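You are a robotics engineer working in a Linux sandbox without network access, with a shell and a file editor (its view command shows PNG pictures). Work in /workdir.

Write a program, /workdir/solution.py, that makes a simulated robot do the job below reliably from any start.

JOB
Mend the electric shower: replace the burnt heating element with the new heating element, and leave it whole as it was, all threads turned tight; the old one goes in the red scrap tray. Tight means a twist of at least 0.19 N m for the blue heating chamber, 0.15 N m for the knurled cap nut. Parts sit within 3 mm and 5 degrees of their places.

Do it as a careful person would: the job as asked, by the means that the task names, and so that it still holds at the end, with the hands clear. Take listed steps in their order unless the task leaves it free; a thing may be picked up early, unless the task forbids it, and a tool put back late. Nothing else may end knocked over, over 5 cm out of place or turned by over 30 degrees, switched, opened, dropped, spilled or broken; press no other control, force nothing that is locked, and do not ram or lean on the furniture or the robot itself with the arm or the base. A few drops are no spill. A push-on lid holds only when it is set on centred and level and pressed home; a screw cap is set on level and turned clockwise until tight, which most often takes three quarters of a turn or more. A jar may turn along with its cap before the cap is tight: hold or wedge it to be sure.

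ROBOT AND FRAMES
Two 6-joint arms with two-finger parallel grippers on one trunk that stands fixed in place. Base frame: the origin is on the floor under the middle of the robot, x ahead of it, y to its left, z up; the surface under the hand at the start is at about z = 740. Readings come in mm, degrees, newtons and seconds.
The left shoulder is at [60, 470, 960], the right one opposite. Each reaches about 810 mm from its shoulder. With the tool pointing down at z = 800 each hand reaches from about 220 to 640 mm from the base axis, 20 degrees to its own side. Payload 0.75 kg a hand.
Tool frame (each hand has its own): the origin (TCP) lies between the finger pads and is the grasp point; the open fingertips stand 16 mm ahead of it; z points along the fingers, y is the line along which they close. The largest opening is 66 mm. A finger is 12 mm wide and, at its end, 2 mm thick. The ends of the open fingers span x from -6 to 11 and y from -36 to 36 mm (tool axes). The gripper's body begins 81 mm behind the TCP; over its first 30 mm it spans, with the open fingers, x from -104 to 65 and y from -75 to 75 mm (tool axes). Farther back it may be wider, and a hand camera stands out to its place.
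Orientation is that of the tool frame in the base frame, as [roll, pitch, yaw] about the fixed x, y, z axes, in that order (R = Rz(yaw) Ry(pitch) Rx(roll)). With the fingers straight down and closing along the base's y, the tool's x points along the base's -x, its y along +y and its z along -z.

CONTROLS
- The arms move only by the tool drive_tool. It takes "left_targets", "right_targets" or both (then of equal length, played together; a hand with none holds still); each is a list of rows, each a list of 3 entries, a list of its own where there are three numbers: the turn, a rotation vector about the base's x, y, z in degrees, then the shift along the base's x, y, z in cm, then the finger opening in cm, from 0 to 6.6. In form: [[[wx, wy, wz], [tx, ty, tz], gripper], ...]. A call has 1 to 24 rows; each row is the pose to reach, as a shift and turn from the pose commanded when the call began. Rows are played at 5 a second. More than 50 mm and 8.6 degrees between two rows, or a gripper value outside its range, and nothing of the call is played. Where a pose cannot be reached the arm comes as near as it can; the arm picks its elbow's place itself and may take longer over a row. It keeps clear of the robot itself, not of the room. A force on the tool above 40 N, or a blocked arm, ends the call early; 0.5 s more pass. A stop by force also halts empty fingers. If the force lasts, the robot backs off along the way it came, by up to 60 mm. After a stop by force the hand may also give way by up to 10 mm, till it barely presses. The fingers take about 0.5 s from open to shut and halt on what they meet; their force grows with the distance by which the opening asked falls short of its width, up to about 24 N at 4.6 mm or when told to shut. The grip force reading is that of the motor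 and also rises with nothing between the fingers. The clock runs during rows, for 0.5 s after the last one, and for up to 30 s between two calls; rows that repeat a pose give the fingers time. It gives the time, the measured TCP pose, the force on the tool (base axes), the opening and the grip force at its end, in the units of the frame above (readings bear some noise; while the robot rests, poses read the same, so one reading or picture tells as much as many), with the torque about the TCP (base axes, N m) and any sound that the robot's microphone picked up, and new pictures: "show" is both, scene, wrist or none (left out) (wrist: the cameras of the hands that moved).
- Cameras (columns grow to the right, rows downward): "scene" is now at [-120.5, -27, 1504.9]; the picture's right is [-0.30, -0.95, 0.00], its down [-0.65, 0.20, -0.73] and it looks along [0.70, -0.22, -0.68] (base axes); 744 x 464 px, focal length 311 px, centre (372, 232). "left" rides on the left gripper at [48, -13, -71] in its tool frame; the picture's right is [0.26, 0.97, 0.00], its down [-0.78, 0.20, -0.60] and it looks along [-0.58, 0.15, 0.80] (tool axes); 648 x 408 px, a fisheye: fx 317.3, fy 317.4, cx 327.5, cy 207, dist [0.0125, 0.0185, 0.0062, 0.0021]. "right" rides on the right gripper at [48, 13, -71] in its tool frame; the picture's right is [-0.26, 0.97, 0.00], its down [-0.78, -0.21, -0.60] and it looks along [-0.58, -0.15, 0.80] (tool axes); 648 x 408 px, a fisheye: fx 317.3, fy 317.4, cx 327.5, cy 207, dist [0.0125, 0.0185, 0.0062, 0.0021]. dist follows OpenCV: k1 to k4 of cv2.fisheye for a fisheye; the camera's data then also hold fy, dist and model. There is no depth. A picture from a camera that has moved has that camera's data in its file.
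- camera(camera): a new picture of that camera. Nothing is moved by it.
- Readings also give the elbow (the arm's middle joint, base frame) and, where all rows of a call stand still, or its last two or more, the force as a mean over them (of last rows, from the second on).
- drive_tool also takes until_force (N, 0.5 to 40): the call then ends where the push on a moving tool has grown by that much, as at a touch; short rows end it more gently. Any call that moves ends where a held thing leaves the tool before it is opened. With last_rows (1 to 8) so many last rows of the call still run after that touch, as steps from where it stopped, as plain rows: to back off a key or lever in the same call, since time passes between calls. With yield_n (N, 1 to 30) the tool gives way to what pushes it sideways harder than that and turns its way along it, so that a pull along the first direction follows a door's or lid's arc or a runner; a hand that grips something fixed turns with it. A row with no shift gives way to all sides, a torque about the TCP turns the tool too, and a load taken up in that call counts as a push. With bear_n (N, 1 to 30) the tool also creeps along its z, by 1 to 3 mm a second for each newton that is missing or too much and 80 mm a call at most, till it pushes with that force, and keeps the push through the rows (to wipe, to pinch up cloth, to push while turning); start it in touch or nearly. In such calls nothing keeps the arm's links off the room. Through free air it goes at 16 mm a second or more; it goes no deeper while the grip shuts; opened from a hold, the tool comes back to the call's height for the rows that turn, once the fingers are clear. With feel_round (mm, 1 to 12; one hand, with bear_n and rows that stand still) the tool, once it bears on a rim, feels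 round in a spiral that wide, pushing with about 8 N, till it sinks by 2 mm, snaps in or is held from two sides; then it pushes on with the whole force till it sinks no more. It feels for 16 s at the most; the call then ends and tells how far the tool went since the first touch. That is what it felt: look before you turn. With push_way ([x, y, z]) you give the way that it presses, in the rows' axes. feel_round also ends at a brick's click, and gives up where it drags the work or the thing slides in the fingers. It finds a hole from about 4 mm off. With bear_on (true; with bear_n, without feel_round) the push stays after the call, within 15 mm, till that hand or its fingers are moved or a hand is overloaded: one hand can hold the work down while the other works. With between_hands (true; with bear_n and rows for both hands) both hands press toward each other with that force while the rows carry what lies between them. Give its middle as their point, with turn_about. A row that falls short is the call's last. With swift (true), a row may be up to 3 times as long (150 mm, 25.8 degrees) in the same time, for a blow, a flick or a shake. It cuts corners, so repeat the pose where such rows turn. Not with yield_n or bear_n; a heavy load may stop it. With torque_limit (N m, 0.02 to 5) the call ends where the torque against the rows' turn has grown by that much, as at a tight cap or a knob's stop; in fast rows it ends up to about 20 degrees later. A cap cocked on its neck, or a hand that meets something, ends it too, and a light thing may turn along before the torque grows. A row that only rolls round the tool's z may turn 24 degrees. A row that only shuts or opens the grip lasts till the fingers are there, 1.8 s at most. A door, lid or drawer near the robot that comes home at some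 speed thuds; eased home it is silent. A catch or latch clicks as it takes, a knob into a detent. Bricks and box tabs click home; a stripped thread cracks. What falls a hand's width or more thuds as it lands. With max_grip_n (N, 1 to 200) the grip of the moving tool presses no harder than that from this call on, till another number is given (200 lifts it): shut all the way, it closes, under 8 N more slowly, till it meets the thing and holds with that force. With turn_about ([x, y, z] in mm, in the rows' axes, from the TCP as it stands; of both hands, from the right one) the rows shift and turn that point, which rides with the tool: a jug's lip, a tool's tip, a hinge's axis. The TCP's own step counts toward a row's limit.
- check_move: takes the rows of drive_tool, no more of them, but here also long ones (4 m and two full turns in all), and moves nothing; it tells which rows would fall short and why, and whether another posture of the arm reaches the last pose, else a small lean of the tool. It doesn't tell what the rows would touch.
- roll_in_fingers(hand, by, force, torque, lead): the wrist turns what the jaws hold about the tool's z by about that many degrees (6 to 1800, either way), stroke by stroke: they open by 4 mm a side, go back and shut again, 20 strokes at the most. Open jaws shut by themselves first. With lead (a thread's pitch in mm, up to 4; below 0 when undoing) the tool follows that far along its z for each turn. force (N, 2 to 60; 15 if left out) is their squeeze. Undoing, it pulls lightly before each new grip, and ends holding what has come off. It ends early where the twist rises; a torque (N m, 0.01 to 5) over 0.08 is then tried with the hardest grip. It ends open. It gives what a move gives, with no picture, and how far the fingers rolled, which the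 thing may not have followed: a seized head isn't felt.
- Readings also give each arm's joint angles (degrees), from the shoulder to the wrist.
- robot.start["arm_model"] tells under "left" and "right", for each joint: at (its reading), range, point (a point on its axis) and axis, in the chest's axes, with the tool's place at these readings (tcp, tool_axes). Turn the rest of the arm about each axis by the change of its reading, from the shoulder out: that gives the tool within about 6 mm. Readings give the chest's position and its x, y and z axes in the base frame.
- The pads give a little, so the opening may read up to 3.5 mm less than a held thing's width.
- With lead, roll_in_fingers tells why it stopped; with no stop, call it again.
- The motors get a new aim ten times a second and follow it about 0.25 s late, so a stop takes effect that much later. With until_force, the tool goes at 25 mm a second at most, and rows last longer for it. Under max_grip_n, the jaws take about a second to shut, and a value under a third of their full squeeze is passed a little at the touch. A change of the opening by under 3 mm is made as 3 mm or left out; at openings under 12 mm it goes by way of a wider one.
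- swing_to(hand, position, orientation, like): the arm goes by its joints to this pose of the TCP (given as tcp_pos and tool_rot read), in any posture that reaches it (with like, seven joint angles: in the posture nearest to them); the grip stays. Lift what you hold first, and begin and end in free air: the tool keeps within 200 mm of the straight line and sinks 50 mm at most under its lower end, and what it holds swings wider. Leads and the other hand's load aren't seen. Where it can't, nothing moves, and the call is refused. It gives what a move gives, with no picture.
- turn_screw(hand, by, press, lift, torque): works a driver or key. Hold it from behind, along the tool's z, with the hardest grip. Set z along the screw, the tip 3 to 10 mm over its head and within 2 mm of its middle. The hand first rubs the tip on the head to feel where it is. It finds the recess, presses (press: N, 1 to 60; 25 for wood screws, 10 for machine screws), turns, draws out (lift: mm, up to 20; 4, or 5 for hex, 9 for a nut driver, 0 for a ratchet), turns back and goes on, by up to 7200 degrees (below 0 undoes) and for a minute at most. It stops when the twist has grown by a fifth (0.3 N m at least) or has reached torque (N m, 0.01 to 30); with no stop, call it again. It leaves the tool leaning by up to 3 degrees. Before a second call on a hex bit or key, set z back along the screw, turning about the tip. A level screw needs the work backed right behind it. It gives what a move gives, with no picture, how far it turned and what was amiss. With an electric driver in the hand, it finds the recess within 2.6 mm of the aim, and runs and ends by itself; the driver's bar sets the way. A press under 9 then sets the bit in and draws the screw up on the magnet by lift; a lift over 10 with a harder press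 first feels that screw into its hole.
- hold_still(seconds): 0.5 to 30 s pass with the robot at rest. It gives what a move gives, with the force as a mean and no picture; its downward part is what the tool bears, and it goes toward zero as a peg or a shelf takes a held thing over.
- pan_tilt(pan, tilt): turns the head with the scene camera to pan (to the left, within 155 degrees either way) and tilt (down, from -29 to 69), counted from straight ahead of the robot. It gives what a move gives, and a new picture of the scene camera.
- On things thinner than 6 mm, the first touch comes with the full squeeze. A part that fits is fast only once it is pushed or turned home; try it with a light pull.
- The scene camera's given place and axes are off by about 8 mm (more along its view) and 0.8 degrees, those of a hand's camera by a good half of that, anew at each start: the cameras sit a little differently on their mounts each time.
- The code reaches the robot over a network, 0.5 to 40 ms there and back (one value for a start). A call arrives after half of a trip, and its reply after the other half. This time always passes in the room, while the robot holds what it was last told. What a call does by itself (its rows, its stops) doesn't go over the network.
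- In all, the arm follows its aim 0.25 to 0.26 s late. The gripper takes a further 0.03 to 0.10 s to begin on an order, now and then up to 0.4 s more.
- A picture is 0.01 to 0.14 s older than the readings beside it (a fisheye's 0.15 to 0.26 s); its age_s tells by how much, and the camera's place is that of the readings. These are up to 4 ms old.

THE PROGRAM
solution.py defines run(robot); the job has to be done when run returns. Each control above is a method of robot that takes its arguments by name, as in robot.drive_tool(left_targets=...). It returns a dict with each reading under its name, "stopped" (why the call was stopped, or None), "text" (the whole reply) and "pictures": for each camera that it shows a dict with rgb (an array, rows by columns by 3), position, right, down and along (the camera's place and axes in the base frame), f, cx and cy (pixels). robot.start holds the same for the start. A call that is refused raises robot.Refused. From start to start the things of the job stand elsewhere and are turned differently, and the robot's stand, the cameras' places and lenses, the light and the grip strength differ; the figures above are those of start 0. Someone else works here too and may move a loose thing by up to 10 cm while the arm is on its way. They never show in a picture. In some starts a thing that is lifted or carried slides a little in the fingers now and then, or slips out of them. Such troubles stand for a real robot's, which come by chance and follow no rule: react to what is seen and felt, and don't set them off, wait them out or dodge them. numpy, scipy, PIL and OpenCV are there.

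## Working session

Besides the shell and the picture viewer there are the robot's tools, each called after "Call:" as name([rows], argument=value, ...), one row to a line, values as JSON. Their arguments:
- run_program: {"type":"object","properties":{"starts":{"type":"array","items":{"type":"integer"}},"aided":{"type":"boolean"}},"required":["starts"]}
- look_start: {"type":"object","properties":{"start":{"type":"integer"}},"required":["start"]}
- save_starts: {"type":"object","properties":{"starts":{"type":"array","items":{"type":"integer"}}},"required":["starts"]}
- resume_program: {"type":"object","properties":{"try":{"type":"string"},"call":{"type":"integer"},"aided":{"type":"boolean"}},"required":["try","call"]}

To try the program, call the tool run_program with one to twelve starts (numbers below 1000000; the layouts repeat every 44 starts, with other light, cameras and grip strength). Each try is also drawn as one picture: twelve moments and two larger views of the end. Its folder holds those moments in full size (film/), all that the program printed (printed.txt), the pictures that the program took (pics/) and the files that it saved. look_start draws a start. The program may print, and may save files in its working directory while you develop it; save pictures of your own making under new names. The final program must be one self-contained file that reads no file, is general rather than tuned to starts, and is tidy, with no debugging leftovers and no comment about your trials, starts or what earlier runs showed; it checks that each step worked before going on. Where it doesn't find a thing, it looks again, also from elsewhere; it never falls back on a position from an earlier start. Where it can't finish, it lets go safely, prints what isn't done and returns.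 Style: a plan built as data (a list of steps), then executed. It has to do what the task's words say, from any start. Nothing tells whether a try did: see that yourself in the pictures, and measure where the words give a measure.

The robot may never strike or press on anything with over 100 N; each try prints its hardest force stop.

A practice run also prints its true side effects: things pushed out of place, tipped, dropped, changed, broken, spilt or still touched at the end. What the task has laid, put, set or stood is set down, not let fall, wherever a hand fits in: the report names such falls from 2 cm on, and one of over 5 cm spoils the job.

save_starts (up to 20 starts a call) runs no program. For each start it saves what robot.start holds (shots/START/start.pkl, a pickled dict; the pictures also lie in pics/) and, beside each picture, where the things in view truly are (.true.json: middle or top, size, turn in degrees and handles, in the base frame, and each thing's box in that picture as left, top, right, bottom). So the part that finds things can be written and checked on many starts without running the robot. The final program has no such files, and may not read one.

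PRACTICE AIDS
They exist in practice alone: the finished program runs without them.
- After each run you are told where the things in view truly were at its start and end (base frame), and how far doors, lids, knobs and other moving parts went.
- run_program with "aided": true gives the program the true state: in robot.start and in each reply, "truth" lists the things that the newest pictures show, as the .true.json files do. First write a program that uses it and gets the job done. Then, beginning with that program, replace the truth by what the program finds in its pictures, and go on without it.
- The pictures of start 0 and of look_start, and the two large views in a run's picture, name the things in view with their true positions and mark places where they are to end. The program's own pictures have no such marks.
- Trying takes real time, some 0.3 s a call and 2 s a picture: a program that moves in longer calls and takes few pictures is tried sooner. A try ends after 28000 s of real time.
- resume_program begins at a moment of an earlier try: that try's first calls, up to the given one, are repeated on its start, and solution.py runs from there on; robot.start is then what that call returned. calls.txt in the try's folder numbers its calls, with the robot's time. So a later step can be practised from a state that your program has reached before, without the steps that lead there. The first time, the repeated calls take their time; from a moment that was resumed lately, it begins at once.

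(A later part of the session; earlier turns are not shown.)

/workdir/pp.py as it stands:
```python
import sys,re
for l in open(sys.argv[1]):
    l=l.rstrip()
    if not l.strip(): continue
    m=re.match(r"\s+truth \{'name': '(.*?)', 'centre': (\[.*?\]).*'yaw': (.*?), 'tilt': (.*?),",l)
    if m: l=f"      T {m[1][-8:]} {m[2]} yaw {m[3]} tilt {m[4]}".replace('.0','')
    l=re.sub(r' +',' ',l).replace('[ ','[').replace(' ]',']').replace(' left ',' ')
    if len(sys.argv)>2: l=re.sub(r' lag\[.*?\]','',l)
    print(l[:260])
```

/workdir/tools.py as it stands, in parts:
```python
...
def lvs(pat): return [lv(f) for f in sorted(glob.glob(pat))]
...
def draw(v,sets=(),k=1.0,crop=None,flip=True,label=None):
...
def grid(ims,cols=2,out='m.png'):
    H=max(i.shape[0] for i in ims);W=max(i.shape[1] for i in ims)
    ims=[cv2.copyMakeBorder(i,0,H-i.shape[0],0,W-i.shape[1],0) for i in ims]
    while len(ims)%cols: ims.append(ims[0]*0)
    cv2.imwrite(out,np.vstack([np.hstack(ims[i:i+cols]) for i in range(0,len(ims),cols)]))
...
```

```bash
cd /workdir && cat src/h_job.py src/dbg.py mk.sh lg.sh tr.sh
```

```text
# ---------------------------------------------------------------- the job

STROKE_END = 160.0


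class Job(Hands):
    """The steps of the repair. Each starts from whatever state the parts are in, so it can be repeated."""

    def __init__(self, robot):
        self.nut = Screwed("cap nut", NUT, 118, 10, 19.5, 34, (-0.1, 0, 0.05), edges=NUT_RIM, pitch=1.5, turns=6, tight=0.28)
        self.plate = Plate("spray plate", PLATE, 81, 27, 41, 42, (0.3, 0.45, 0.55))
        self.chamber = Screwed("heating chamber", CHAMBER, 48, 9, 48, 54, (-0.3, 0.15, 0.45), pitch=3, turns=2, tight=0.32)
        self.burnt = Element("burnt element", ELEMENT, 48, 9, 43, 17, (-0.5, -0.45, -0.4))
        self.new = Element("new element", ELEMENT, 48, 9, 43, 17, (0.25, 0.35, 0.35))
        self.stack = [self.burnt, self.new, self.chamber, self.plate, self.nut]
        super().__init__(robot, self.stack)
        self.yaws = dict.fromkeys(self.stack, 0.0)

    def seat_of(self, part):
        return frame(rot_z(self.yaws[part]), self.base.pose[:3, 3] + part.seat * UP)

    def clear_of_shower(self, part):
        """How far over its seat a part passes clear of all that is fitted."""
        tops = [other.seat + other.length for other in self.stack if other.fitted and other is not part]
        return max(tops + [BASE[-1][3]]) + 10 - part.seat

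    def place_shower(self, pose):
        self.base.pose = pose
        for part in (self.burnt, self.chamber, self.plate, self.nut):
            part.pose, part.fitted = self.seat_of(part), True

    # ---- getting to know the bench

    def find_the_shower(self):
        for arm in self.arms:
            self.park(arm)
        for pan, tilt in ((8, 54), (30, 56), (-15, 50)):
            view = self.scene(self.robot.pan_tilt(pan=pan, tilt=tilt))
            pose = find_shower(view)
            if pose is not None:
                self.place_shower(pose)
                self.tray.pose = find_tray(view)
                self.bench.read(view)
                return
        raise Trouble("the shower is not in sight")

    def measure_the_shower(self):
        """The plate's holes place the shower exactly and calibrate the left arm."""
        self.calibrate_on(self.left, self.plate)
        self.yaws[self.plate] = heading(self.plate.pose[:, 0])
        shift = (self.plate.pose[:3, 3] - self.base.pose[:3, 3]) * [1, 1, 0]
        print("shower at", desc(self.plate.pose), "shift", shift)  # DEBUG
        self.scene_shift += shift
        self.place_shower(shifted(self.base.pose, shift))
        self.survey()

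    # ---- loose parts

    def transfer(self, part, routes):
        """Move a part by the best of some routes; gives that route, or None if none can be had."""
        route, grip = self.choose(part, routes)
        if route is not None and not route.arm.calibrated:
            self.calibrate_on(route.arm, part)
        elif route is not None:
            self.close_in(route.arm, part, grip)
            self.lift(route.arm, part)
            self.set_down(route, part, grip.opening)
        return route

    def lift(self, arm, part):
        """Lift the gripped part straight up; out of the shower, till it is clear of it."""
        start, rise = arm.pose, self.clear_of_shower(part) + part.seat + BENCH - part.pose[2, 3] if part.fitted else 15
        self.take_hold(arm, part)
        arm.move(arm.within_reach(raised(start, min(rise, 16))), step=4)
        self.check(arm)
        if rise > 16:
            arm.move(arm.within_reach(raised(start, rise)), step=10)
            self.check(arm)

    def stand_ready(self, part, may_wait=False):
        """Get a loose part to stand upright where the left hand can take it from above."""
        for _ in range(6):
            if part.pose is None:
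                self.find(part)
            from_above = self.cheapest_grip(self.left, part, part.top_grips()[::2])
            standing = self.placings(part, np.eye(3))
            if part.upright:
                if from_above(part.pose) < np.inf:
                    return
                routes = [Route(0, arm, part.top_grips((0, 20, 40)), standing, from_above) for arm in self.arms]
            else:
                slanted, flat = (self.cheapest_grip(self.left, part, grips)
                                 for grips in (part.slanted_grips()[:1], part.flat_grips()[:12:6]))
                lying = self.placings(part, part.pose[:3, :3])
                routes = [Route(0, self.left, part.slanted_grips(), standing, from_above),
                          Route(25, self.left, part.flat_grips(), lying, slanted),
                          Route(45, self.right, part.flat_grips(), lying, lambda pose: min(slanted(pose), 25 + flat(pose)))]
            if self.transfer(part, routes) is None:
                if may_wait:
                    return
                part.last_seen, part.pose = part.middle(), None
                raise Trouble(f"no hand can get at the {part.name}")
        raise Trouble(f"the {part.name} will not stand")

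    # ---- taking apart

    def regrip(self, part, angle):
        """Open, wind the wrist to an angle, and take the part on its thread again."""
        arm = self.left
        tool = arm.wound(carry(part.pose, [0, 0, part.grip]), angle)
        if norm(gap(arm.pose, tool)[:3]) > 8:
            self.reach_out(arm, arm.within_reach(raised(tool, HOVER)))
            arm.grip(min(part.width + 18, OPEN))
            arm.settle(arm.within_reach(raised(tool, HOVER)), 1.5, 4)
            arm.move(tool, step=5, until_force=12)
        else:
            arm.grip(min(part.width + 18, OPEN))
            arm.roll(angle)
        self.check(arm)
        arm.settle(tool, 1.8, 2.2)
        self.shut_on(arm, part, part.width)

    def comes_off(self):
        """A light pull on what the left hand grips."""
        arm = self.left
        start = arm.pose
        arm.follow(arm.line(raised(start, 11), 4), free=False)
        st(arm, f"   pulled {arm.pose[2, 3] - start[2, 3]:.1f}")  # DEBUG
        if arm.pose[2, 3] - start[2, 3] + arm.force[2] > -2 and arm.pose[2, 3] - start[2, 3] > 3.5:
            return True
        arm.relax()
        return False

    def unscrew(self, part):
        arm, rise = self.left, part.pitch * 2 * STROKE_END / 360
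        for _ in range(part.turns + 5):
            self.regrip(part, -STROKE_END)
            hold = inv(arm.pose) @ part.pose
            arm.roll(STROKE_END, sink=-rise)
            self.check(arm)
            part.pose = raised(part.pose, min(rise, self.seat_of(part)[2, 3] + part.pitch * part.turns - part.pose[2, 3]))
            if self.comes_off():
                part.pose = arm.pose @ hold
                return
        raise Trouble(f"the {part.name} does not come off")

    def take_off(self, part):
        """Take a part off the shower and stand it on the bench."""
        if not part.fitted:
            return
        route = Route(0, self.left, part.top_grips(), self.placings(part, np.eye(3)))
        if not part.pitch:
            if self.transfer(part, [route]) is None:
                raise Trouble(f"there is no room for the {part.name}")
            return
        self.unscrew(part)
        self.lift(self.left, part)
        self.set_down(route, part, min(part.width + 20, OPEN))

    def note_the_socket(self):
        """The burnt element shows how the pins stand."""
        arm, part, yaws = self.left, self.burnt, []
        for roll in (0, 80, -80):
            self.reach_out(arm, arm.within_reach(arm.facing(part.pose[:3, 3] + 85 * UP, roll)))
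            guesses = [part.pose @ frame(rot_z(yaw)) for yaw in range(0, 180, 6)]
            pose = part.sight_at_rest(arm.look(), guesses, 1.5, 0.3)
            yaws += [] if pose is None else [heading(pose[:, 0])]
            for yaw in yaws[:-1]:
                if abs(wrap(yaws[-1] - yaw, 180)) < 6:
                    self.yaws[part] = self.yaws[self.new] = yaw + wrap(yaws[-1] - yaw, 180) / 2
                    part.pose = self.seat_of(part)
                    return
        raise Trouble("the burnt element cannot be made out")

    def scrap(self, part):
        """Put a part in the tray and see that it lies there."""
        for _ in range(5):
            if part.pose is None:
                self.find(part)
            if self.tray.pose is None:
                self.survey()
            if self.tray.pose is None:
                raise Trouble("the tray is not in sight")
            if self.lies_in_tray(part):
                return
            grips = part.top_grips((0, 15, 30, 45, 55)) if part.upright else part.flat_grips()[:84]
            spots = [(0.25 * abs(x) + 0.6 * abs(y), carry(self.tray.pose, [x, y, TRAY_FLOOR]))
                     for x in (0, -15, 15, -30, 30) for y in (0, -13, 13) if part.upright or abs(x) + 2 * abs(y) < 20]
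            axes = part.pose[:3, :3]
            routes = [Route(cost, arm, grips, self.placings(part, axes, spots), self.in_tray)
                      for cost, arm in ((0, self.left), (60, self.right)) if arm is self.left or not part.fitted]
            routes.append(Route(120, self.left, grips, self.placings(part, axes), self.cheapest_grip(self.right, part, grips[:48:3])))
            if self.transfer(part, routes) is None:
                raise Trouble("no hand reaches the tray")
        raise Trouble(f"the {part.name} does not stay in the tray")

    def lies_in_tray(self, part):
        """Where the part is thought to be in the tray, look whether it is."""
        def inside(tray):
            return tray is not None and distance_to(TRAY, carry(inv(tray), part.middle() * [1, 1, 0] + (BENCH + 12) * UP)) < -6

        if not inside(self.tray.pose):
            return False
        part.last_seen = part.middle()
        view = self.look_for(part, np.r_[part.middle()[:2], BENCH + TRAY_FLOOR], 18)
        if view is None:
            part.pose = None
            raise Trouble(f"the {part.name} is not where it was put")
        if not inside(find_tray(view)):
            self.tray.pose = None
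            raise Trouble(f"the {part.name} is beside the tray")
        return True

    # ---- putting together

    def aligned(self, part, seat):
        """Tool pose that has the held part on a seat; for a thread, upright and wound back."""
        if not part.pitch:
            return seat @ inv(part.hold)
        tool = self.left.wound(seat[:3, 3], STROKE_END)
        return shifted(tool, seat[:3, 3] - (tool @ part.hold)[:3, 3])

    def set_on(self, part):
        """Fetch a part and lower it onto its place in the shower; the hand keeps hold of it."""
        arm = self.left
        self.stand_ready(part)
        seats = [(0, self.seat_of(part) @ frame(rot_z(yaw))) for yaw in ((0,) if part is self.plate else (0, 180))]
        route = Route(0, arm, part.top_grips(), [(cost, raised(seat, 1)) for cost, seat in seats],
                      (lambda pose: 0) if part.pitch else None)
        route, grip = self.choose(part, [route])
        if route is None:
            raise Trouble(f"the {part.name} cannot be brought to the shower")
        seat = raised(self.best_goal(route, part, inv(grip.tool), grip.opening)[1], -1)
        self.close_in(arm, part, grip)
        self.lift(arm, part)
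        self.reach_out(arm, arm.within_reach(raised(self.aligned(part, seat), self.clear_of_shower(part))))
        for _ in range(3):
            if not self.measure_hold(arm) or part.pitch and slope(part.hold) > 4:
                raise Trouble(f"the {part.name} lies askew in the fingers")
            tool = self.aligned(part, seat)
            arm.settle(shifted(tool, (arm.pose[2, 3] - tool[2, 3]) * UP), 1.5, 4, 3)
            arm.move(raised(tool, part.meets + 9), step=5, until_force=10)
            self.check(arm)
            arm.settle(raised(tool, part.meets + 3.5), 0.6, 2.2)
            st(arm, f"   over {tool[:3, 3]}")  # DEBUG
            threaded = part.pitch * part.turns
            due = tool[2, 3] + threaded
            arm.lower(raised(tool, threaded), part.meets - threaded, 6)
            st(arm, f"   on {due:.1f}")  # DEBUG
            if arm.pose[2, 3] > due + 3.5:
                arm.play([arm.command] * 3, bear_n=8, feel_round=3)
                st(arm, f"   felt")  # DEBUG
            if arm.pose[2, 3] <= due + 3.5 and arm.width > 6:
                return tool
            arm.move(raised(tool, part.meets + 12), step=6)
            self.check(arm)
        arm.move(arm.within_reach(raised(tool, self.clear_of_shower(part))), step=10)
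        raise Trouble(f"the {part.name} does not go on")

    def leave(self, part):
        """Let go of a part that is home, and rise clear of it."""
        arm = self.left
        arm.relax()
        arm.grip(min(part.width + 20, OPEN))
        arm.load, part.pose, part.fitted = None, self.seat_of(part), True
        arm.move(arm.within_reach(arm.wound(part.pose[:3, 3] + (part.grip + HOVER + 5) * UP, arm.joints[5])), step=12)
        self.check(arm)

    def check_seated(self, part, below=1.5, above=2.0):
        """Look whether a fitted part stands centred, level and at its height."""
        seat = self.seat_of(part)
        pose = part.sight(self.left.look(), [seat], 0, [2, 2, 3, 2, 2, 4])[0]
        print("   seated?", None if pose is None else gap(seat, pose))  # DEBUG

    def plug_in(self, part):
        self.set_on(part)
        self.left.bear(24)
        st(self.left, "   pressed")  # DEBUG
        self.leave(part)
        self.check_seated(part)

    def lay_on(self, part):
        self.set_on(part)
        self.leave(part)
        self.check_seated(part)

    def tighten(self, part):
        """Turn on in small steps till the twist is there; tells whether it came before the wrist's end."""
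        arm = self.left
        for _ in range(20):
            if arm.joints[5] < 3 - STROKE_END:
                break
            arm.roll(arm.command[5] - 2.5)
            st(arm, f"   tighten {arm.joints[5]:.1f}")  # DEBUG
            if arm.torque[2] > part.tight:
                return True
        return False

    def screw_on(self, part):
        arm, turned = self.left, 0.0
        if not part.fitted:
            self.set_on(part)
            arm.bear(5)
        for _ in range(part.turns + 6):
            if part.fitted:
                self.regrip(part, STROKE_END)
            start = arm.joints[5]
            brisk = np.clip(start - (part.turns * 360 - 50 - turned), -STROKE_END, start)
            for end, step in ((brisk, 22), (max(brisk - 130, -STROKE_END), 8), (-STROKE_END, 15)):
                if arm.joints[5] - end > 5 and not (arm.stopped and arm.joints[5] < start - 1):
                    arm.roll(end, step, part.pitch * (arm.joints[5] - end) / 360, torque_limit=0.15)
            st(arm, f"   stroke to {arm.joints[5]:.1f}")  # DEBUG
            tight = bool(arm.stopped) and self.tighten(part)
            turned += start - arm.joints[5]
            if not part.fitted and not tight and self.comes_off():
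                raise Trouble(f"the {part.name} did not catch its thread")
            arm.load, part.fitted = None, True
            part.pose = raised(self.seat_of(part), max(0, part.pitch * (part.turns - turned / 360)))
            if tight:
                print("   turned", turned)  # DEBUG
                self.leave(part)
                self.check_seated(part)
                return
        raise Trouble(f"the {part.name} does not come tight")

    # ---- ending

    def clear_hands(self):
        for arm in self.arms:
            self.park(arm)

    def recover(self):
        """Set down what a hand still holds; open the hands and lift them clear."""
        for arm in self.arms:
            part = arm.load
            if part and arm.width > 6:
                pose = arm.pose @ part.hold
                axes = max(part.rests, key=lambda axes: abs(axes[2] @ pose[2, :3]))
                try:
                    self.set_down(Route(0, arm, (), self.placings(part, axes)), part, min(arm.width + 20, OPEN))
                except Trouble as trouble:
                    print(f"  while setting down: {trouble}")
            elif part:
                part.last_seen, arm.load = arm.pose[:3, 3], None
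            elif arm.pose[2, 3] < 1000:
                arm.relax()
                arm.grip(min(max(arm.width + 12, arm.opening), OPEN))
                arm.follow(arm.upward(arm.joints, arm.pose[2, 3] + HOVER))


def run(robot):
    robot = Proxy(robot)  # DEBUG
    job = Job(robot)
    plan = [
        ("find the shower", job.find_the_shower, ()),
        ("measure the shower", job.measure_the_shower, ()),
        ("stand the new element ready", job.stand_ready, (job.new, True)),
        ("take off the cap nut", job.take_off, (job.nut,)),
        ("take off the spray plate", job.take_off, (job.plate,)),
        ("take off the heating chamber", job.take_off, (job.chamber,)),
        ("see how the burnt element sits", job.note_the_socket, ()),
        ("put the burnt element in the scrap tray", job.scrap, (job.burnt,)),
        ("plug in the new element", job.plug_in, (job.new,)),
        ("screw on the heating chamber", job.screw_on, (job.chamber,)),
        ("set on the spray plate", job.lay_on, (job.plate,)),
        ("screw on the cap nut", job.screw_on, (job.nut,)),
        ("take the hands clear", job.clear_hands, ()),
    ]
    first = resume(job, robot)  # DEBUG
    for number, (title, step, details) in enumerate(plan):
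        if number < first: continue  # DEBUG
        checkpoint(job, robot, number, title)  # DEBUG
        for _ in range(5):
            try:
                step(*details)
                print(f"done: {title}")
                break
            except (Trouble, robot.Refused) as trouble:
                print(f"trouble ({title}): {trouble}")
                job.recover()
        else:
            print("not done:", "; ".join(title for title, _, _ in plan[number:]))
            job.clear_hands()
            return
    print(SPENT)  # DEBUG
import pickle, time, os
SPENT = {}
import builtins
def print(*a, file=None, **k):
    if file is not None: return builtins.print(*a, file=file, **k)
    s = ' '.join(str(x) for x in a)
    if OFFLINE or s.startswith(('trouble', 'not done')): builtins.print(s[:230 if OFFLINE else 110])
    if not OFFLINE: builtins.print(s, file=open('log.txt', 'a'))
OFFLINE = False
np.set_printoptions(precision=2, suppress=True, linewidth=220)
KEPT = [0]
TAG = ['']
RESUME = None
def keep(view, arm=None):
    KEPT[0] += 1
    d = dict(view.__dict__)
    if arm is not None:
        d.update(hand=arm.hand, offsets=arm.offsets, mount=arm.mount, given_mount=arm.given_mount, truth=arm.reply.get('truth'), t=arm.reply['t'], hold=None if arm.load is None else arm.load.hold)
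    print(f'   [v{KEPT[0]:03d}]')
    pickle.dump(d, open(f'v{KEPT[0]:03d}_{TAG[0]}.pkl', 'wb'))
def desc(T): return '-' if T is None else f"p{T[:3,3]} z{T[:3,2]} yaw{heading(T[:,0]):.1f}"
def st(a, tag=''):
    r = a.reply; P = a.pose
    print(f"{tag} t={r['t']} {a.hand} p{P[:3,3]} tilt{P[:2,2]*57.3} F{a.force} T{a.torque} w{a.width}", (r['stopped'] or '')[:60])
    tru(r)
def extra(r):
    skip = ('t:', 'left_', 'right_', 'chest', 'head pan', 'left joints', 'right joints', 'stops so far')
    return ' | '.join(l for l in r['text'].split('\n') if not l.startswith(skip))
LAST = {}
def tru(r):
    for t in r.get('truth') or []:
        if any(n in t['name'] for n in ('nut', 'plate', 'chamber', 'element', 'tray')):
            s = f"{t.get('centre')} yaw {t.get('yaw')} tilt {t.get('tilt')}"
            if LAST.get(t['name']) != s: LAST[t['name']] = s; print('      T', t['name'], s)
def trace(a, n, options):
    r = a.reply; P = a.pose; e = extra(r)
    with open('trace.txt', 'a') as f:
        print(f"#{a.robot.n} t={r['t']} {a.hand[0]} n{n} {options or ''} p{P[:3,3]} z{P[:3,2]} j{np.round(a.joints,1)} lag{a.joints-a.command} F{a.force} T{a.torque} w{a.width} {e}", file=f)
    if e and 'as much as was asked' not in e and 'amount asked' not in e or 'ound' in e.replace('round',''): print('   NOTE', r['t'], e[:250])
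class Proxy:
    """Counts calls so that a try can be resumed."""
    def __init__(s, robot): s.robot, s.n, s.start, s.Refused = robot, 0, robot.start, robot.Refused
    def __getattr__(s, name):
        f = getattr(s.robot, name)
        def g(**k):
            t0 = time.time(); r = f(**k); s.n += 1; s.t = r.get('t')
            e = SPENT.setdefault(name, [0, 0.0]); e[0] += 1; e[1] += round(time.time() - t0, 2)
            return r
        return g
def dump_state(job):
    plain = lambda o, skip: {k: v for k, v in o.__dict__.items() if k not in skip}
    return dict(arms={a.hand: plain(a, ('robot', 'load', 'reply')) for a in job.arms},
                things={t.name: {k: v for k, v in t.__dict__.items() if k in ('pose', 'fitted', 'hold', 'last_seen')} for t in job.bench.things},
                bench=plain(job.bench, ('things', 'tones')), shift=job.scene_shift, yaws={p.name: y for p, y in job.yaws.items()})
def put_state(job, d):
    for a in job.arms: a.__dict__.update(d['arms'][a.hand])
    for t in job.bench.things: t.__dict__.update(d['things'][t.name])
    job.bench.__dict__.update(d['bench']); job.scene_shift = d['shift']
    for p in job.yaws: job.yaws[p] = d['yaws'][p.name]
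def checkpoint(job, robot, number, title):
    TAG[0] = f's{number:02d}'
    pickle.dump(dict(dump_state(job), n=robot.n, kept=KEPT[0], number=number), open(f'state_{number:02d}.pkl', 'wb'))
    print(f'=== {number} {title}: call {robot.n} t={robot.__dict__.get("t")} cpu={time.process_time():.0f}')
def resume(job, robot):
    if RESUME is None: return 0
    d = pickle.load(open(RESUME, 'rb')); put_state(job, d); robot.n = d['n']; KEPT[0] = d['kept']
    return d['number']
#!/bin/bash
# mk.sh [state file to resume from]
cat src/[a-z]_*.py src/dbg.py > solution.py
[ -n "$1" ] && echo "RESUME = '/workdir/$1'" >> solution.py
python3 -c "import ast;ast.parse(open('solution.py').read())"
#!/bin/bash
f=runs/$1/log.txt; [ -f $f ] || f=runs/$1/printed.txt
grep -v "NOTE.*the hardest at [0-9]* N$" $f | python3 pp.py /dev/stdin | sed -n "/=== ${2:-0} /,/=== ${3:-99} /p" | grep -v '^ \[v' | cut -c1-${4:-210}
#!/bin/bash
# tr.sh run from to [width]
awk -v a=$2 -v b=$3 '{t=substr($2,3)+0; if(t>=a&&t<=b)print}' runs/$1/trace.txt | sed -E "s/  */ /g; s/\[ /[/g; s/ \]/]/g; s/stops so far: [0-9]+, the hardest at [0-9]+ N( \| )?//; s/\((left|right) hand\): the //" | cut -c1-${4:-235}
```

```bash
cd /workdir && ls runs/ | tail -30; ls runs/019_start0 | head -80; cat tools.py; cat runs/019_start0/printed.txt
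```

```text
009_start4
010_start0
010_start9
011_start4
012_start4
013_start4
014_start4
015_start4
016_start1
016_start13
017_start0
017_start4
018_start0
018_start13
018_start17
018_start2
018_start4
018_start6
019_start0
019_start1
019_start13
019_start17
019_start19
019_start29
019_start3
019_start4
019_start5
019_start6
019_start7
019_start9
calls.txt
film
film.png
log.txt
pics
printed.txt
solution.py
state_00.pkl
state_01.pkl
state_02.pkl
trace.txt
v001_s00.pkl
v002_s01.pkl
v003_s01.pkl
v004_s01.pkl
v005_s01.pkl
v006_s01.pkl
v007_s01.pkl
v008_s01.pkl
v009_s01.pkl
v010_s02.pkl
v011_s02.pkl
v012_s02.pkl
v013_s02.pkl
v014_s02.pkl
v015_s02.pkl
v016_s02.pkl
v017_s02.pkl
v018_s02.pkl
v019_s02.pkl
v020_s02.pkl
v021_s02.pkl
v022_s02.pkl
v023_s02.pkl
v024_s02.pkl
v025_s02.pkl
v026_s02.pkl
v027_s02.pkl
v028_s02.pkl
v029_s02.pkl
v030_s02.pkl
v031_s02.pkl
v032_s02.pkl
v033_s02.pkl
import sys,glob,os,importlib.util
src=''.join(open(f).read() for f in sorted(glob.glob('/workdir/src/[a-z]_*.py')))+open('/workdir/src/dbg.py').read()
exec(src); OFFLINE=True
def lv(f):
    d=pickle.load(open(f,'rb')); v=View.__new__(View); v.__dict__.update(d); v.file=f
    if 'tool' not in d: v.tool=forward(v.hand,v.joints+v.offsets)
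    return v
def lvs(pat): return [lv(f) for f in sorted(glob.glob(pat))]
def circ(r,z,n=120):
    a=np.arange(n)*2*np.pi/n; return np.c_[r*np.cos(a),r*np.sin(a),np.full(n,float(z))]
def rzmap(items,rs,zs,n=120):
    """items: (view, pose of the axis frame)"""
    M=np.zeros((len(zs),len(rs)));W=M.copy()
    a=np.arange(n)*2*np.pi/n
    for v,P in items:
        g=cv2.GaussianBlur(np.log(v.rgb.astype(np.float32)+20),(0,0),0.7)
        X=np.stack([rs[None,:,None]*np.cos(a)+0*zs[:,None,None],rs[None,:,None]*np.sin(a)+0*zs[:,None,None],zs[:,None,None]+0*rs[None,:,None]+0*a],-1)
        uv=v.pixels(carry(P,X)); t=np.roll(uv,-1,2)-np.roll(uv,1,2); nn=np.stack([t[...,1],-t[...,0]],-1); nn/=norm(nn,axis=-1,keepdims=True)+1e-9
        d=sample(g,uv+nn*0.7)-sample(g,uv-nn*0.7); d=ndimage.uniform_filter1d(d,7,axis=2,mode='wrap')
        ok=v.shows(uv); M+=(np.minimum(np.abs(d).max(-1),0.06)*ok).sum(2); W+=ok.sum(2)
    return M/np.maximum(W,1)
def showrz(M,rs,zs,out='m.png',k=3):
    im=cv2.applyColorMap(np.uint8(255*np.clip((M-np.percentile(M,20))/(M.max()-np.percentile(M,20)),0,1))[::-1],cv2.COLORMAP_TURBO); im=cv2.resize(im,None,fx=k,fy=k,interpolation=0)
    for r in np.arange(np.ceil(rs[0]/5)*5,rs[-1],5): x=int((r-rs[0])/(rs[1]-rs[0])*k); cv2.putText(im,str(int(r)),(x-6,12),0,0.4,(255,255,255)); cv2.line(im,(x,14),(x,20),(255,255,255))
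    for z in np.arange(np.ceil(zs[0]/5)*5,zs[-1],5): y=int((zs[-1]-z)/(zs[1]-zs[0])*k); cv2.putText(im,str(int(z)),(8,y+4),0,0.4,(255,255,255)); cv2.line(im,(0,y),(6,y),(255,255,255))
    cv2.imwrite(out,im)
    mx=(M==ndimage.maximum_filter(M,9)); pk=sorted([(M[i,j],rs[j],zs[i]) for i,j in zip(*np.nonzero(mx))],reverse=True)[:16]
    print(' '.join(f'(r{r:.1f} z{z:.1f} {m:.3f})' for m,r,z in pk))
def draw(v,sets=(),k=1.0,crop=None,flip=True,label=None):
    im=v.rgb[:,:,::-1].copy(); o=np.zeros(2)
    if crop is not None:
        c,h=crop; x0=int(np.clip(c[0]-h,0,im.shape[1]-2*h)); y0=int(np.clip(c[1]-h,0,im.shape[0]-2*h)); im=im[y0:y0+2*h,x0:x0+2*h]; o=np.array([x0,y0])
    im=cv2.resize(im,None,fx=k,fy=k,interpolation=cv2.INTER_CUBIC if k>=1 else cv2.INTER_AREA)
    for i,X in enumerate(sets):
        X=np.asarray(X); uv=v.pixels(X) if X.shape[-1]==3 else X
        for p in (uv.reshape(-1,2)-o+0.5)*k-0.5:
            if np.abs(p).max()<1e4: cv2.circle(im,(int(round(p[0]*16)),int(round(p[1]*16))),14,[(0,255,0),(0,0,255),(255,0,255),(255,255,0),(0,255,255)][i%5],-1,cv2.LINE_AA,4)
    if flip and v.dist is not None: im=im[::-1,::-1].copy()
    cv2.putText(im,label or os.path.basename(getattr(v,'file','    '))[:-4],(4,14),0,0.5,(0,255,255),1)
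    return im
def grid(ims,cols=2,out='m.png'):
    H=max(i.shape[0] for i in ims);W=max(i.shape[1] for i in ims)
    ims=[cv2.copyMakeBorder(i,0,H-i.shape[0],0,W-i.shape[1],0) for i in ims]
    while len(ims)%cols: ims.append(ims[0]*0)
    cv2.imwrite(out,np.vstack([np.hstack(ims[i:i+cols]) for i in range(0,len(ims),cols)]))
if __name__=='__main__':
    grid([draw(lv(f),k=float(sys.argv[2])) for f in sys.argv[3:]],int(sys.argv[1]))
def start(s): return pickle.load(open(f'/workdir/shots/{s}/start.pkl','rb'))
def truth(s):
    import json
    T={}
    for c in ('scene','left','right'):
        for t in json.load(open(f'/workdir/shots/{s}/pics/000_{c}.true.json'))['things']: T[t['name']]=t
    return T
def planpic(v,z=740,x=(150,800),y=(-450,600),res=1.5):
    X=np.stack(np.meshgrid(np.arange(x[1],x[0],-res),np.arange(y[1],y[0],-res),[z],indexing='ij'),-1)[:,:,0]
    uv=v.pixels(X); im=sample(v.rgb,uv)*v.shows(uv)[...,None]; im=im[:,:,::-1].astype(np.uint8).copy()
    for gx in range(200,x[1],100): cv2.putText(im,str(gx),(0,int((x[1]-gx)/res)),0,0.4,(0,255,255))
    for gy in range(-400,y[1],100):
        cv2.putText(im,str(gy),(int((y[1]-gy)/res),10),0,0.4,(0,255,255))
        for gx in range(200,x[1],100): cv2.circle(im,(int((y[1]-gy)/res),int((x[1]-gx)/res)),1,(0,255,255),-1)
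    return im

def fitdraw(v,shape,pose,k=2.5,h=70,label=None):
    p,w=outline(shape,v,pose); return draw(v,[carry(pose,p)],k=k,crop=(v.pixels(carry(pose,[0,0,shape[-1][3]/2])),h),label=label)

class NoRobot:
    def __init__(s, st): s.start = st
def loadjob(f, s=0):
    job = Job(NoRobot(start(s))); put_state(job, pickle.load(open(f, 'rb'))); return job
trouble (stand the new element ready): the new element did not come to rest
trouble (stand the new element ready): the left arm is held up on its way
trouble (stand the new element ready): the left arm is held up on its way
trouble (stand the new element ready): the left arm is held up on its way
trouble (stand the new element ready): the new element is nowhere to be seen
not done: stand the new element ready; take off the cap nut; take off the spray plate; take off the heating ch
```

```bash
cd /workdir && ./lg.sh 019_start0 0 99 200 | head -150
```

```text
=== 0 find the shower: call 0 t=None cpu=0
shower [(0.86, array([409.54, 43.53]), 0.83), (0.4, array([611.34, 383.21]), 0.01), (0.26, array([223.12, 392.16]), 0.22)]
tray 0.88 [406. -114.] 135.0
done: find the shower
=== 1 measure the shower: call 3 t=7.0 cpu=1
 sight spray plate p[416.96 47.9 825.65] z[0.04 0.03 1.] yaw-1.0
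 sight spray plate p[428.64 45.72 826.29] z[0.02 0.03 1.] yaw-0.7
 sight spray plate p[415.03 49.39 823.6] z[0.04 0.02 1.] yaw-0.8
 sight spray plate p[418.1 50.52 824.37] z[0.03 0.03 1.] yaw-0.3
 sight spray plate p[420.79 48.14 827.65] z[0.02 0.04 1.] yaw-0.6
 sight spray plate p[411.95 38.61 826.13] z[0.03 0.05 1.] yaw-0.9
 sight spray plate p[418.07 48.87 825.95] z[0.03 0.03 1.] yaw-0.7
cal [0. 0.21 -0.19 -2.56 0.91 1.45 -7.77 -2.91 4. -0.1 -0.65 -0.09 11.16 3.35 1.64] [0.36 0.42 0.68 0.29 0.43 0.65] 7
shower at p[428.97 52.04 821.] z[0. 0. 1.] yaw0.7 shift [19.42 8.51 0.]
tray 0.87 [426. -106.] 135.0
done: measure the shower
=== 2 stand the new element ready: call 29 t=None cpu=3
tray 0.87 [426. -106.] 135.0
patches [(array([308., -206.]), 0.84, array([0.18, 0.28, 0.33], dtype=float32)), (array([554., 246.]), 1.29, array([0.12, 0.22, 0.24], dtype=float32)), (array([548., 148.]), 1.32, array([0.19, 0.28, 0
 sight new element [0.71, 0.74, 0.74, 0.56] p[272.82 -194.54 758.81] z[0.84 -0.53 -0.07] yaw148.4
 choose new element 81.0 ('right', 45, 'p[296.44 -209.38 761.98] z[-0.22 0.14 -0.97] yaw-32.1', 36.0)
 sight new element [0.73] p[274.62 -193.96 755.64] z[0.84 -0.54 -0.] yaw176.8
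 sight new element [0.42] p[284.64 -199.24 759.58] z[0.87 -0.48 -0.11] yaw145.4
 sight new element [0.71] p[277.75 -195.92 760.61] z[0.84 -0.52 -0.12] yaw148.3
 sight new element [0.71] p[275.17 -196.01 755.44] z[0.84 -0.54 0.02] yaw-35.8
 sight new element [0.52] p[271.29 -193.84 755.11] z[0.84 -0.53 -0.11] yaw150.6
 sight new element [0.46] p[275.87 -197.4 760.23] z[0.84 -0.52 -0.12] yaw148.1
 sight new element [0.73] p[274.45 -194.29 755.62] z[0.85 -0.53 -0.01] yaw143.9
cal right [-0. -0.52 -0.32 -0.08 1.35 2.36 2.45 -4.6 3.2 -0.38 0.1 0.13 0.76 -6.77 -1.75] [5.92 2.86 1.67 1.37 1.68 1.74] 7
 choose new element 84.5 ('right', 45, 'p[301. -215.42 764.27] z[-0.12 -0.17 -0.98] yaw145.8', 36.0)
 sight new element [0.44, 0.46, 0.36] p[273.73 -198. 756.56] z[0.82 -0.57 -0.11] yaw145.1
 gripped t=111.1 right p[300.14 -211.05 763.35] tilt[-6.29 -9.33] F[1. 1.2 -0.6] T[0.06 -0.05 0.02] w16.4
 T grey spray plate [425.0, 45.0, 840.0] yaw -90.0 tilt 0
 T new heating element [297.0, -214.0, 749.0] yaw 53.0 tilt 89
 T knurled cap nut [425.0, 45.0, 868.0] yaw -90.0 tilt 0
 T red scrap tray [417.0, -110.0, 752.0] yaw 44.0 tilt 0
 sight new element [0.35] p[297.18 43.02 787.43] z[0.07 0.99 -0.11] yaw-81.9
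 sight new element [0.35, 0.41, 0.37, 0.42] p[299.38 38.74 774.68] z[0.05 0.99 0.12] yaw83.0
 set down [298.33 72.43 759.81] t=125.3 right p[298.57 76.24 771.31] tilt[11.5 -0.06] F[-3.8 -9.3 22.8] T[-0.12 -0.01 -0.02] w16.4
 T new heating element [304.0, 65.0, 749.0] yaw 173.0 tilt 90
 T blue heating chamber [425.0, 45.0, 828.0] yaw -90.0 tilt 0
trouble (stand the new element ready): the new element did not come to rest
 sight new element [0.26] p[502.27 -260.7 785.48] z[-0.17 0.98 -0.11] yaw-91.8
 sight new element [0.33, 0.53, 0.44, 0.54] p[497.51 -245.15 806.54] z[0.1 0.44 -0.89] yaw-86.4
 hold changed by [-6.1 -2.75 6.01 1.22 59.82 0.81]
 while setting down: there is no room for the new element
tray 0.87 [426. -106.] 135.0
patches [(array([556., 248.]), 1.28, array([0.13, 0.22, 0.25], dtype=float32)), (array([548., 148.]), 1.31, array([0.19, 0.28, 0.32], dtype=float32)), (array([604., 260.]), 1.43, array([0.2 , 0.3 , 0.
 sight new element [0.32, 0.39, 0.34, 0.37] p[510.11 -111.46 748.31] z[-0.81 -0.59 0.02] yaw-54.1
trouble (stand the new element ready): the arm is held up on its way
 while setting down: there is no room for the new element
tray 0.87 [426. -106.] 135.0
patches [(array([556., 246.]), 1.31, array([0.12, 0.21, 0.24], dtype=float32)), (array([548., 148.]), 1.32, array([0.19, 0.28, 0.32], dtype=float32)), (array([548., 184.]), 1.43, array([0.1 , 0.18, 0.
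 sight new element [0.38, 0.3, 0.33, 0.4] p[515.3 -131.23 747.7] z[-0.98 0.19 0.02] yaw-100.8
trouble (stand the new element ready): the arm is held up on its way
 while setting down: there is no room for the new element
tray 0.87 [426. -106.] 135.0
patches [(array([554., 246.]), 1.29, array([0.12, 0.21, 0.23], dtype=float32)), (array([548., 148.]), 1.3, array([0.19, 0.28, 0.32], dtype=float32)), (array([586., -150.]), 1.4, array([0.23, 0.32, 0.3
 sight new element [0.36, 0.39, 0.35, 0.35] p[515.27 -130.63 748.4] z[-1. 0.02 0.02] yaw-90.9
 sight new element [0.41, 0.41, 0.23, 0.29] p[198.18 23.34 739.27] z[0.01 -0.01 1.] yaw34.6
trouble (stand the new element ready): the arm is held up on its way
 while setting down: there is no room for the new element
tray 0.87 [426. -106.] 135.0
patches [(array([554., 246.]), 1.3, array([0.12, 0.21, 0.24], dtype=float32)), (array([548., 148.]), 1.33, array([0.19, 0.28, 0.32], dtype=float32)), (array([604., 260.]), 1.43, array([0.2 , 0.29, 0.3
 sight new element [0.3, 0.3, 0.41, 0.38] p[508.9 -111.42 749.09] z[-0.81 -0.59 0.02] yaw-54.2
 sight new element [0.4, 0.4, 0.2, 0.12] p[198.43 23.75 739.09] z[0. -0.01 1.] yaw34.4
 sight new element [0.36, 0.28, 0.28, 0.27] p[190.23 133.95 755.32] z[0.99 0.02 -0.11] yaw-178.0
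 sight new element [0.4, 0.3, 0.35, 0.37] p[200.85 -8.91 739.76] z[0. -0. 1.] yaw25.2
trouble (stand the new element ready): the new element is nowhere to be seen
 while setting down: there is no room for the new element
not done: stand the new element ready; take off the cap nut; take off the spray plate; take off the heating chamber; see how the burnt element sits; put the burnt element in the scrap tray; plug in th
```

```bash
cd /workdir && ./tr.sh 019_start0 100 150 250; python3 - <<'E'
from tools import *
vs=lvs('runs/019_start0/v0[12]*_s02.pkl')
vs=[v for v in vs if v.dist is not None][:12]
grid([draw(v,k=0.75) for v in vs],3)
E
```

```text
#57 t=105.5 r n13 p[305.15 -209.81 794.02] z[-0.11 -0.17 -0.98] j[47.7 26.8 109.3 -2.1 55.1 80.5] lag[0.22 0.25 0.66 0.04 -0.24 -0.46] F[-0.8 -1.2 0.6] T[0.07 -0.06 0.] w65.9 
#58 t=106.2 r n1 p[305.45 -209.74 793.67] z[-0.11 -0.18 -0.98] j[47.8 27. 109. -2.2 55.4 80.8] lag[0.19 0.5 0.46 0.12 0.11 0.08] F[-0.7 -0.2 0.] T[0.07 -0.05 -0.02] w65.9 
#60 t=107.3 r n2 p[305.45 -209.54 793.69] z[-0.11 -0.17 -0.98] j[47.8 27. 109. -2.2 55.4 80.7] lag[0.03 1.15 0.32 0.06 0.05 -0.13] F[0.2 0.6 -1.] T[-0.07 0.06 0.02] w35.9 
#61 t=108.4 r n3 p[298.32 -212.52 771.06] z[-0.12 -0.17 -0.98] j[48. 29.4 110.7 -1.6 51.6 81.6] lag[-0.08 0.53 -0.41 0.1 0.75 -0.22] F[0.9 0.6 1.6] T[-0.1 0.04 0.04] w35.9 
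#62 t=110.2 r n6 p[299.42 -211.83 764.96] z[-0.11 -0.17 -0.98] j[48.1 30. 111.1 -2. 49.7 81.8] lag[-0.02 -0.7 0.01 0.11 0.72 -0.07] F[-3.1 -2.7 19.8] T[0.22 0.09 -0.03] w34.4 
#63 t=111.1 r n2 p[300.14 -211.05 763.35] z[-0.11 -0.16 -0.98] j[48. 30.3 111. -1.9 49.4 81.7] lag[-0.01 1.43 0.2 0.11 -0.25 -0.11] F[1. 1.2 -0.6] T[0.06 -0.05 0.02] w16.4 
#64 t=112.6 r n5 p[301.29 -209.91 780.73] z[-0.1 -0.16 -0.98] j[48. 27.7 110.9 -1.8 51.5 81.6] lag[-0.05 1.61 0.69 -0.08 -0.24 0.19] F[-0.1 -0.8 -2.2] T[0.04 -0.05 0.01] w16.4 
#65 t=118.5 r n24 p[321.82 9.77 839.36] z[0.14 -0.07 -0.99] j[64.6 47.3 60.1 -9.1 72.8 8.1] lag[0.03 -0.01 2.15 -0.23 -1.03 0.44] F[-1.1 -3.2 0.1] T[0.09 -0.03 -0.02] w16.6 
#66 t=121.2 r n11 p[296.82 72.4 792.01] z[0.21 0. -0.98] j[70.2 58.8 47.4 -12. 69.4 -14.7] lag[0.21 -1.13 2.49 -0.53 -1.7 0.36] F[0.3 0.9 6.8] T[-0.1 0.1 -0.05] w16.6 
#67 t=122.0 r n1 p[296.84 72.38 791.92] z[0.21 0. -0.98] j[70.3 58.8 47.4 -12.1 69.4 -14.7] lag[0.18 0.31 -0.05 0.17 0.3 -0.18] F[-0.3 2. 6.9] T[-0.11 0.06 -0.02] w16.6 
#69 t=123.4 r n3 p[296.94 74.11 773.45] z[0.2 -0.01 -0.98] j[70.2 61.9 44.8 -11.7 69.7 -15.1] lag[0.44 0.35 0.32 -0.41 0.08 0.01] F[-0.5 -3.1 7.9] T[-0.01 -0.04 0.06] w16.4 
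#70 t=125.3 r n7 p[298.57 76.24 771.31] z[0.2 -0. -0.98] j[70. 62.3 44.3 -11.5 69.3 -14.4] lag[0.29 -0.62 -0.95 -0.12 1.44 -0.03] F[-3.8 -9.3 22.8] T[-0.12 -0.01 -0.02] w16.4 
#71 t=130.7 r n24 p[495.59 -239.25 875.78] z[0.19 0.02 -0.98] j[29.8 27.1 89.2 -5.5 53.4 -69.2] lag[-0.05 1.02 0. -0.79 0.48 0.78] F[-1. -0.3 0.5] T[-0.01 0.02 -0.05] w16.4 
#72 t=132.3 r n5 p[493.73 -238.59 783.03] z[0.19 0.01 -0.98] j[30. 36.3 93.6 -7.1 39.9 -66.9] lag[0.19 1.03 0.12 -1.27 0.31 1.5] F[0.1 -0.3 1.] T[-0.05 0.07 -0.04] w16.4 
#73 t=133.2 r n2 p[495.07 -232.68 789.35] z[0.19 0.04 -0.98] j[29.9 35.8 93.1 -5. 39.9 -69.3] lag[0.13 2.17 0.46 0.45 0.29 -0.5] F[0.9 0.4 -1.3] T[-0.01 0.05 0.02] w16.4 
#74 t=133.9 r n1 p[495.23 -232.47 789.54] z[0.19 0.04 -0.98] j[29.9 35.8 93.1 -4.9 39.9 -69.3] lag[0.12 1.99 0.67 -0.06 0.28 0.16] F[0.6 0.8 -1.9] T[-0.01 0.01 0.] w16.4 
#76 t=138.5 r n15 p[316.89 -468.71 1085.07] z[0.02 0. -1.] j[0.2 -19.5 106. 0.2 91.8 -2.] lag[0.35 0.76 0.05 -0.01 -0.11 0.17] F[2.4 0.7 0.5] T[-0.01 -0.09 -0.03] w16.4 
#77 t=139.4 r n2 p[321.69 -471.39 1075.86] z[-0.02 -0.01 -1.] j[-0. -17.3 105.9 -0.3 91.8 -2.6] lag[0.16 1.2 0.71 -0.16 0.34 -0.04] F[-1.8 -0.5 -0.9] T[0.01 0.01 0.01] w16.4 
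#79 t=145.6 l n24 p[417.64 -106.05 818.51] z[0.26 -0.41 -0.87] j[58.3 59.1 44.2 1.8 46.6 45.6] lag[-0.06 0.3 0.27 0.68 0.74 -0.47] F[1.3 -0.3 1.1] T[0.04 0.08 0.01] w65.9 
#80 t=146.3 l n1 p[417.68 -106.11 818.21] z[0.26 -0.41 -0.87] j[58.3 59.1 44.2 1.8 46.5 45.6] lag[-0.06 0.32 0.3 0.66 0.66 -0.48] F[1.3 -0.7 0.3] T[0. 0.06 0.02] w65.9 
#81 t=147.2 l n2 p[421.54 -106.53 819.13] z[0.28 -0.42 -0.86] j[58.2 59.1 44.3 1.1 45.5 46.] lag[0.12 0.29 1.18 -0.06 -0.3 -0.09] F[-0.5 1.3 0.4] T[0.06 0.07 0.02] w65.9 
#82 t=147.9 l n1 p[421.54 -106.53 819.13] z[0.28 -0.42 -0.86] j[58.2 59.1 44.3 1.1 45.5 46.] lag[0.17 0.3 0.7 0.22 0.3 -0.22] F[-0.9 0.4 0.9] T[0.03 0.04 0.] w65.9 
```

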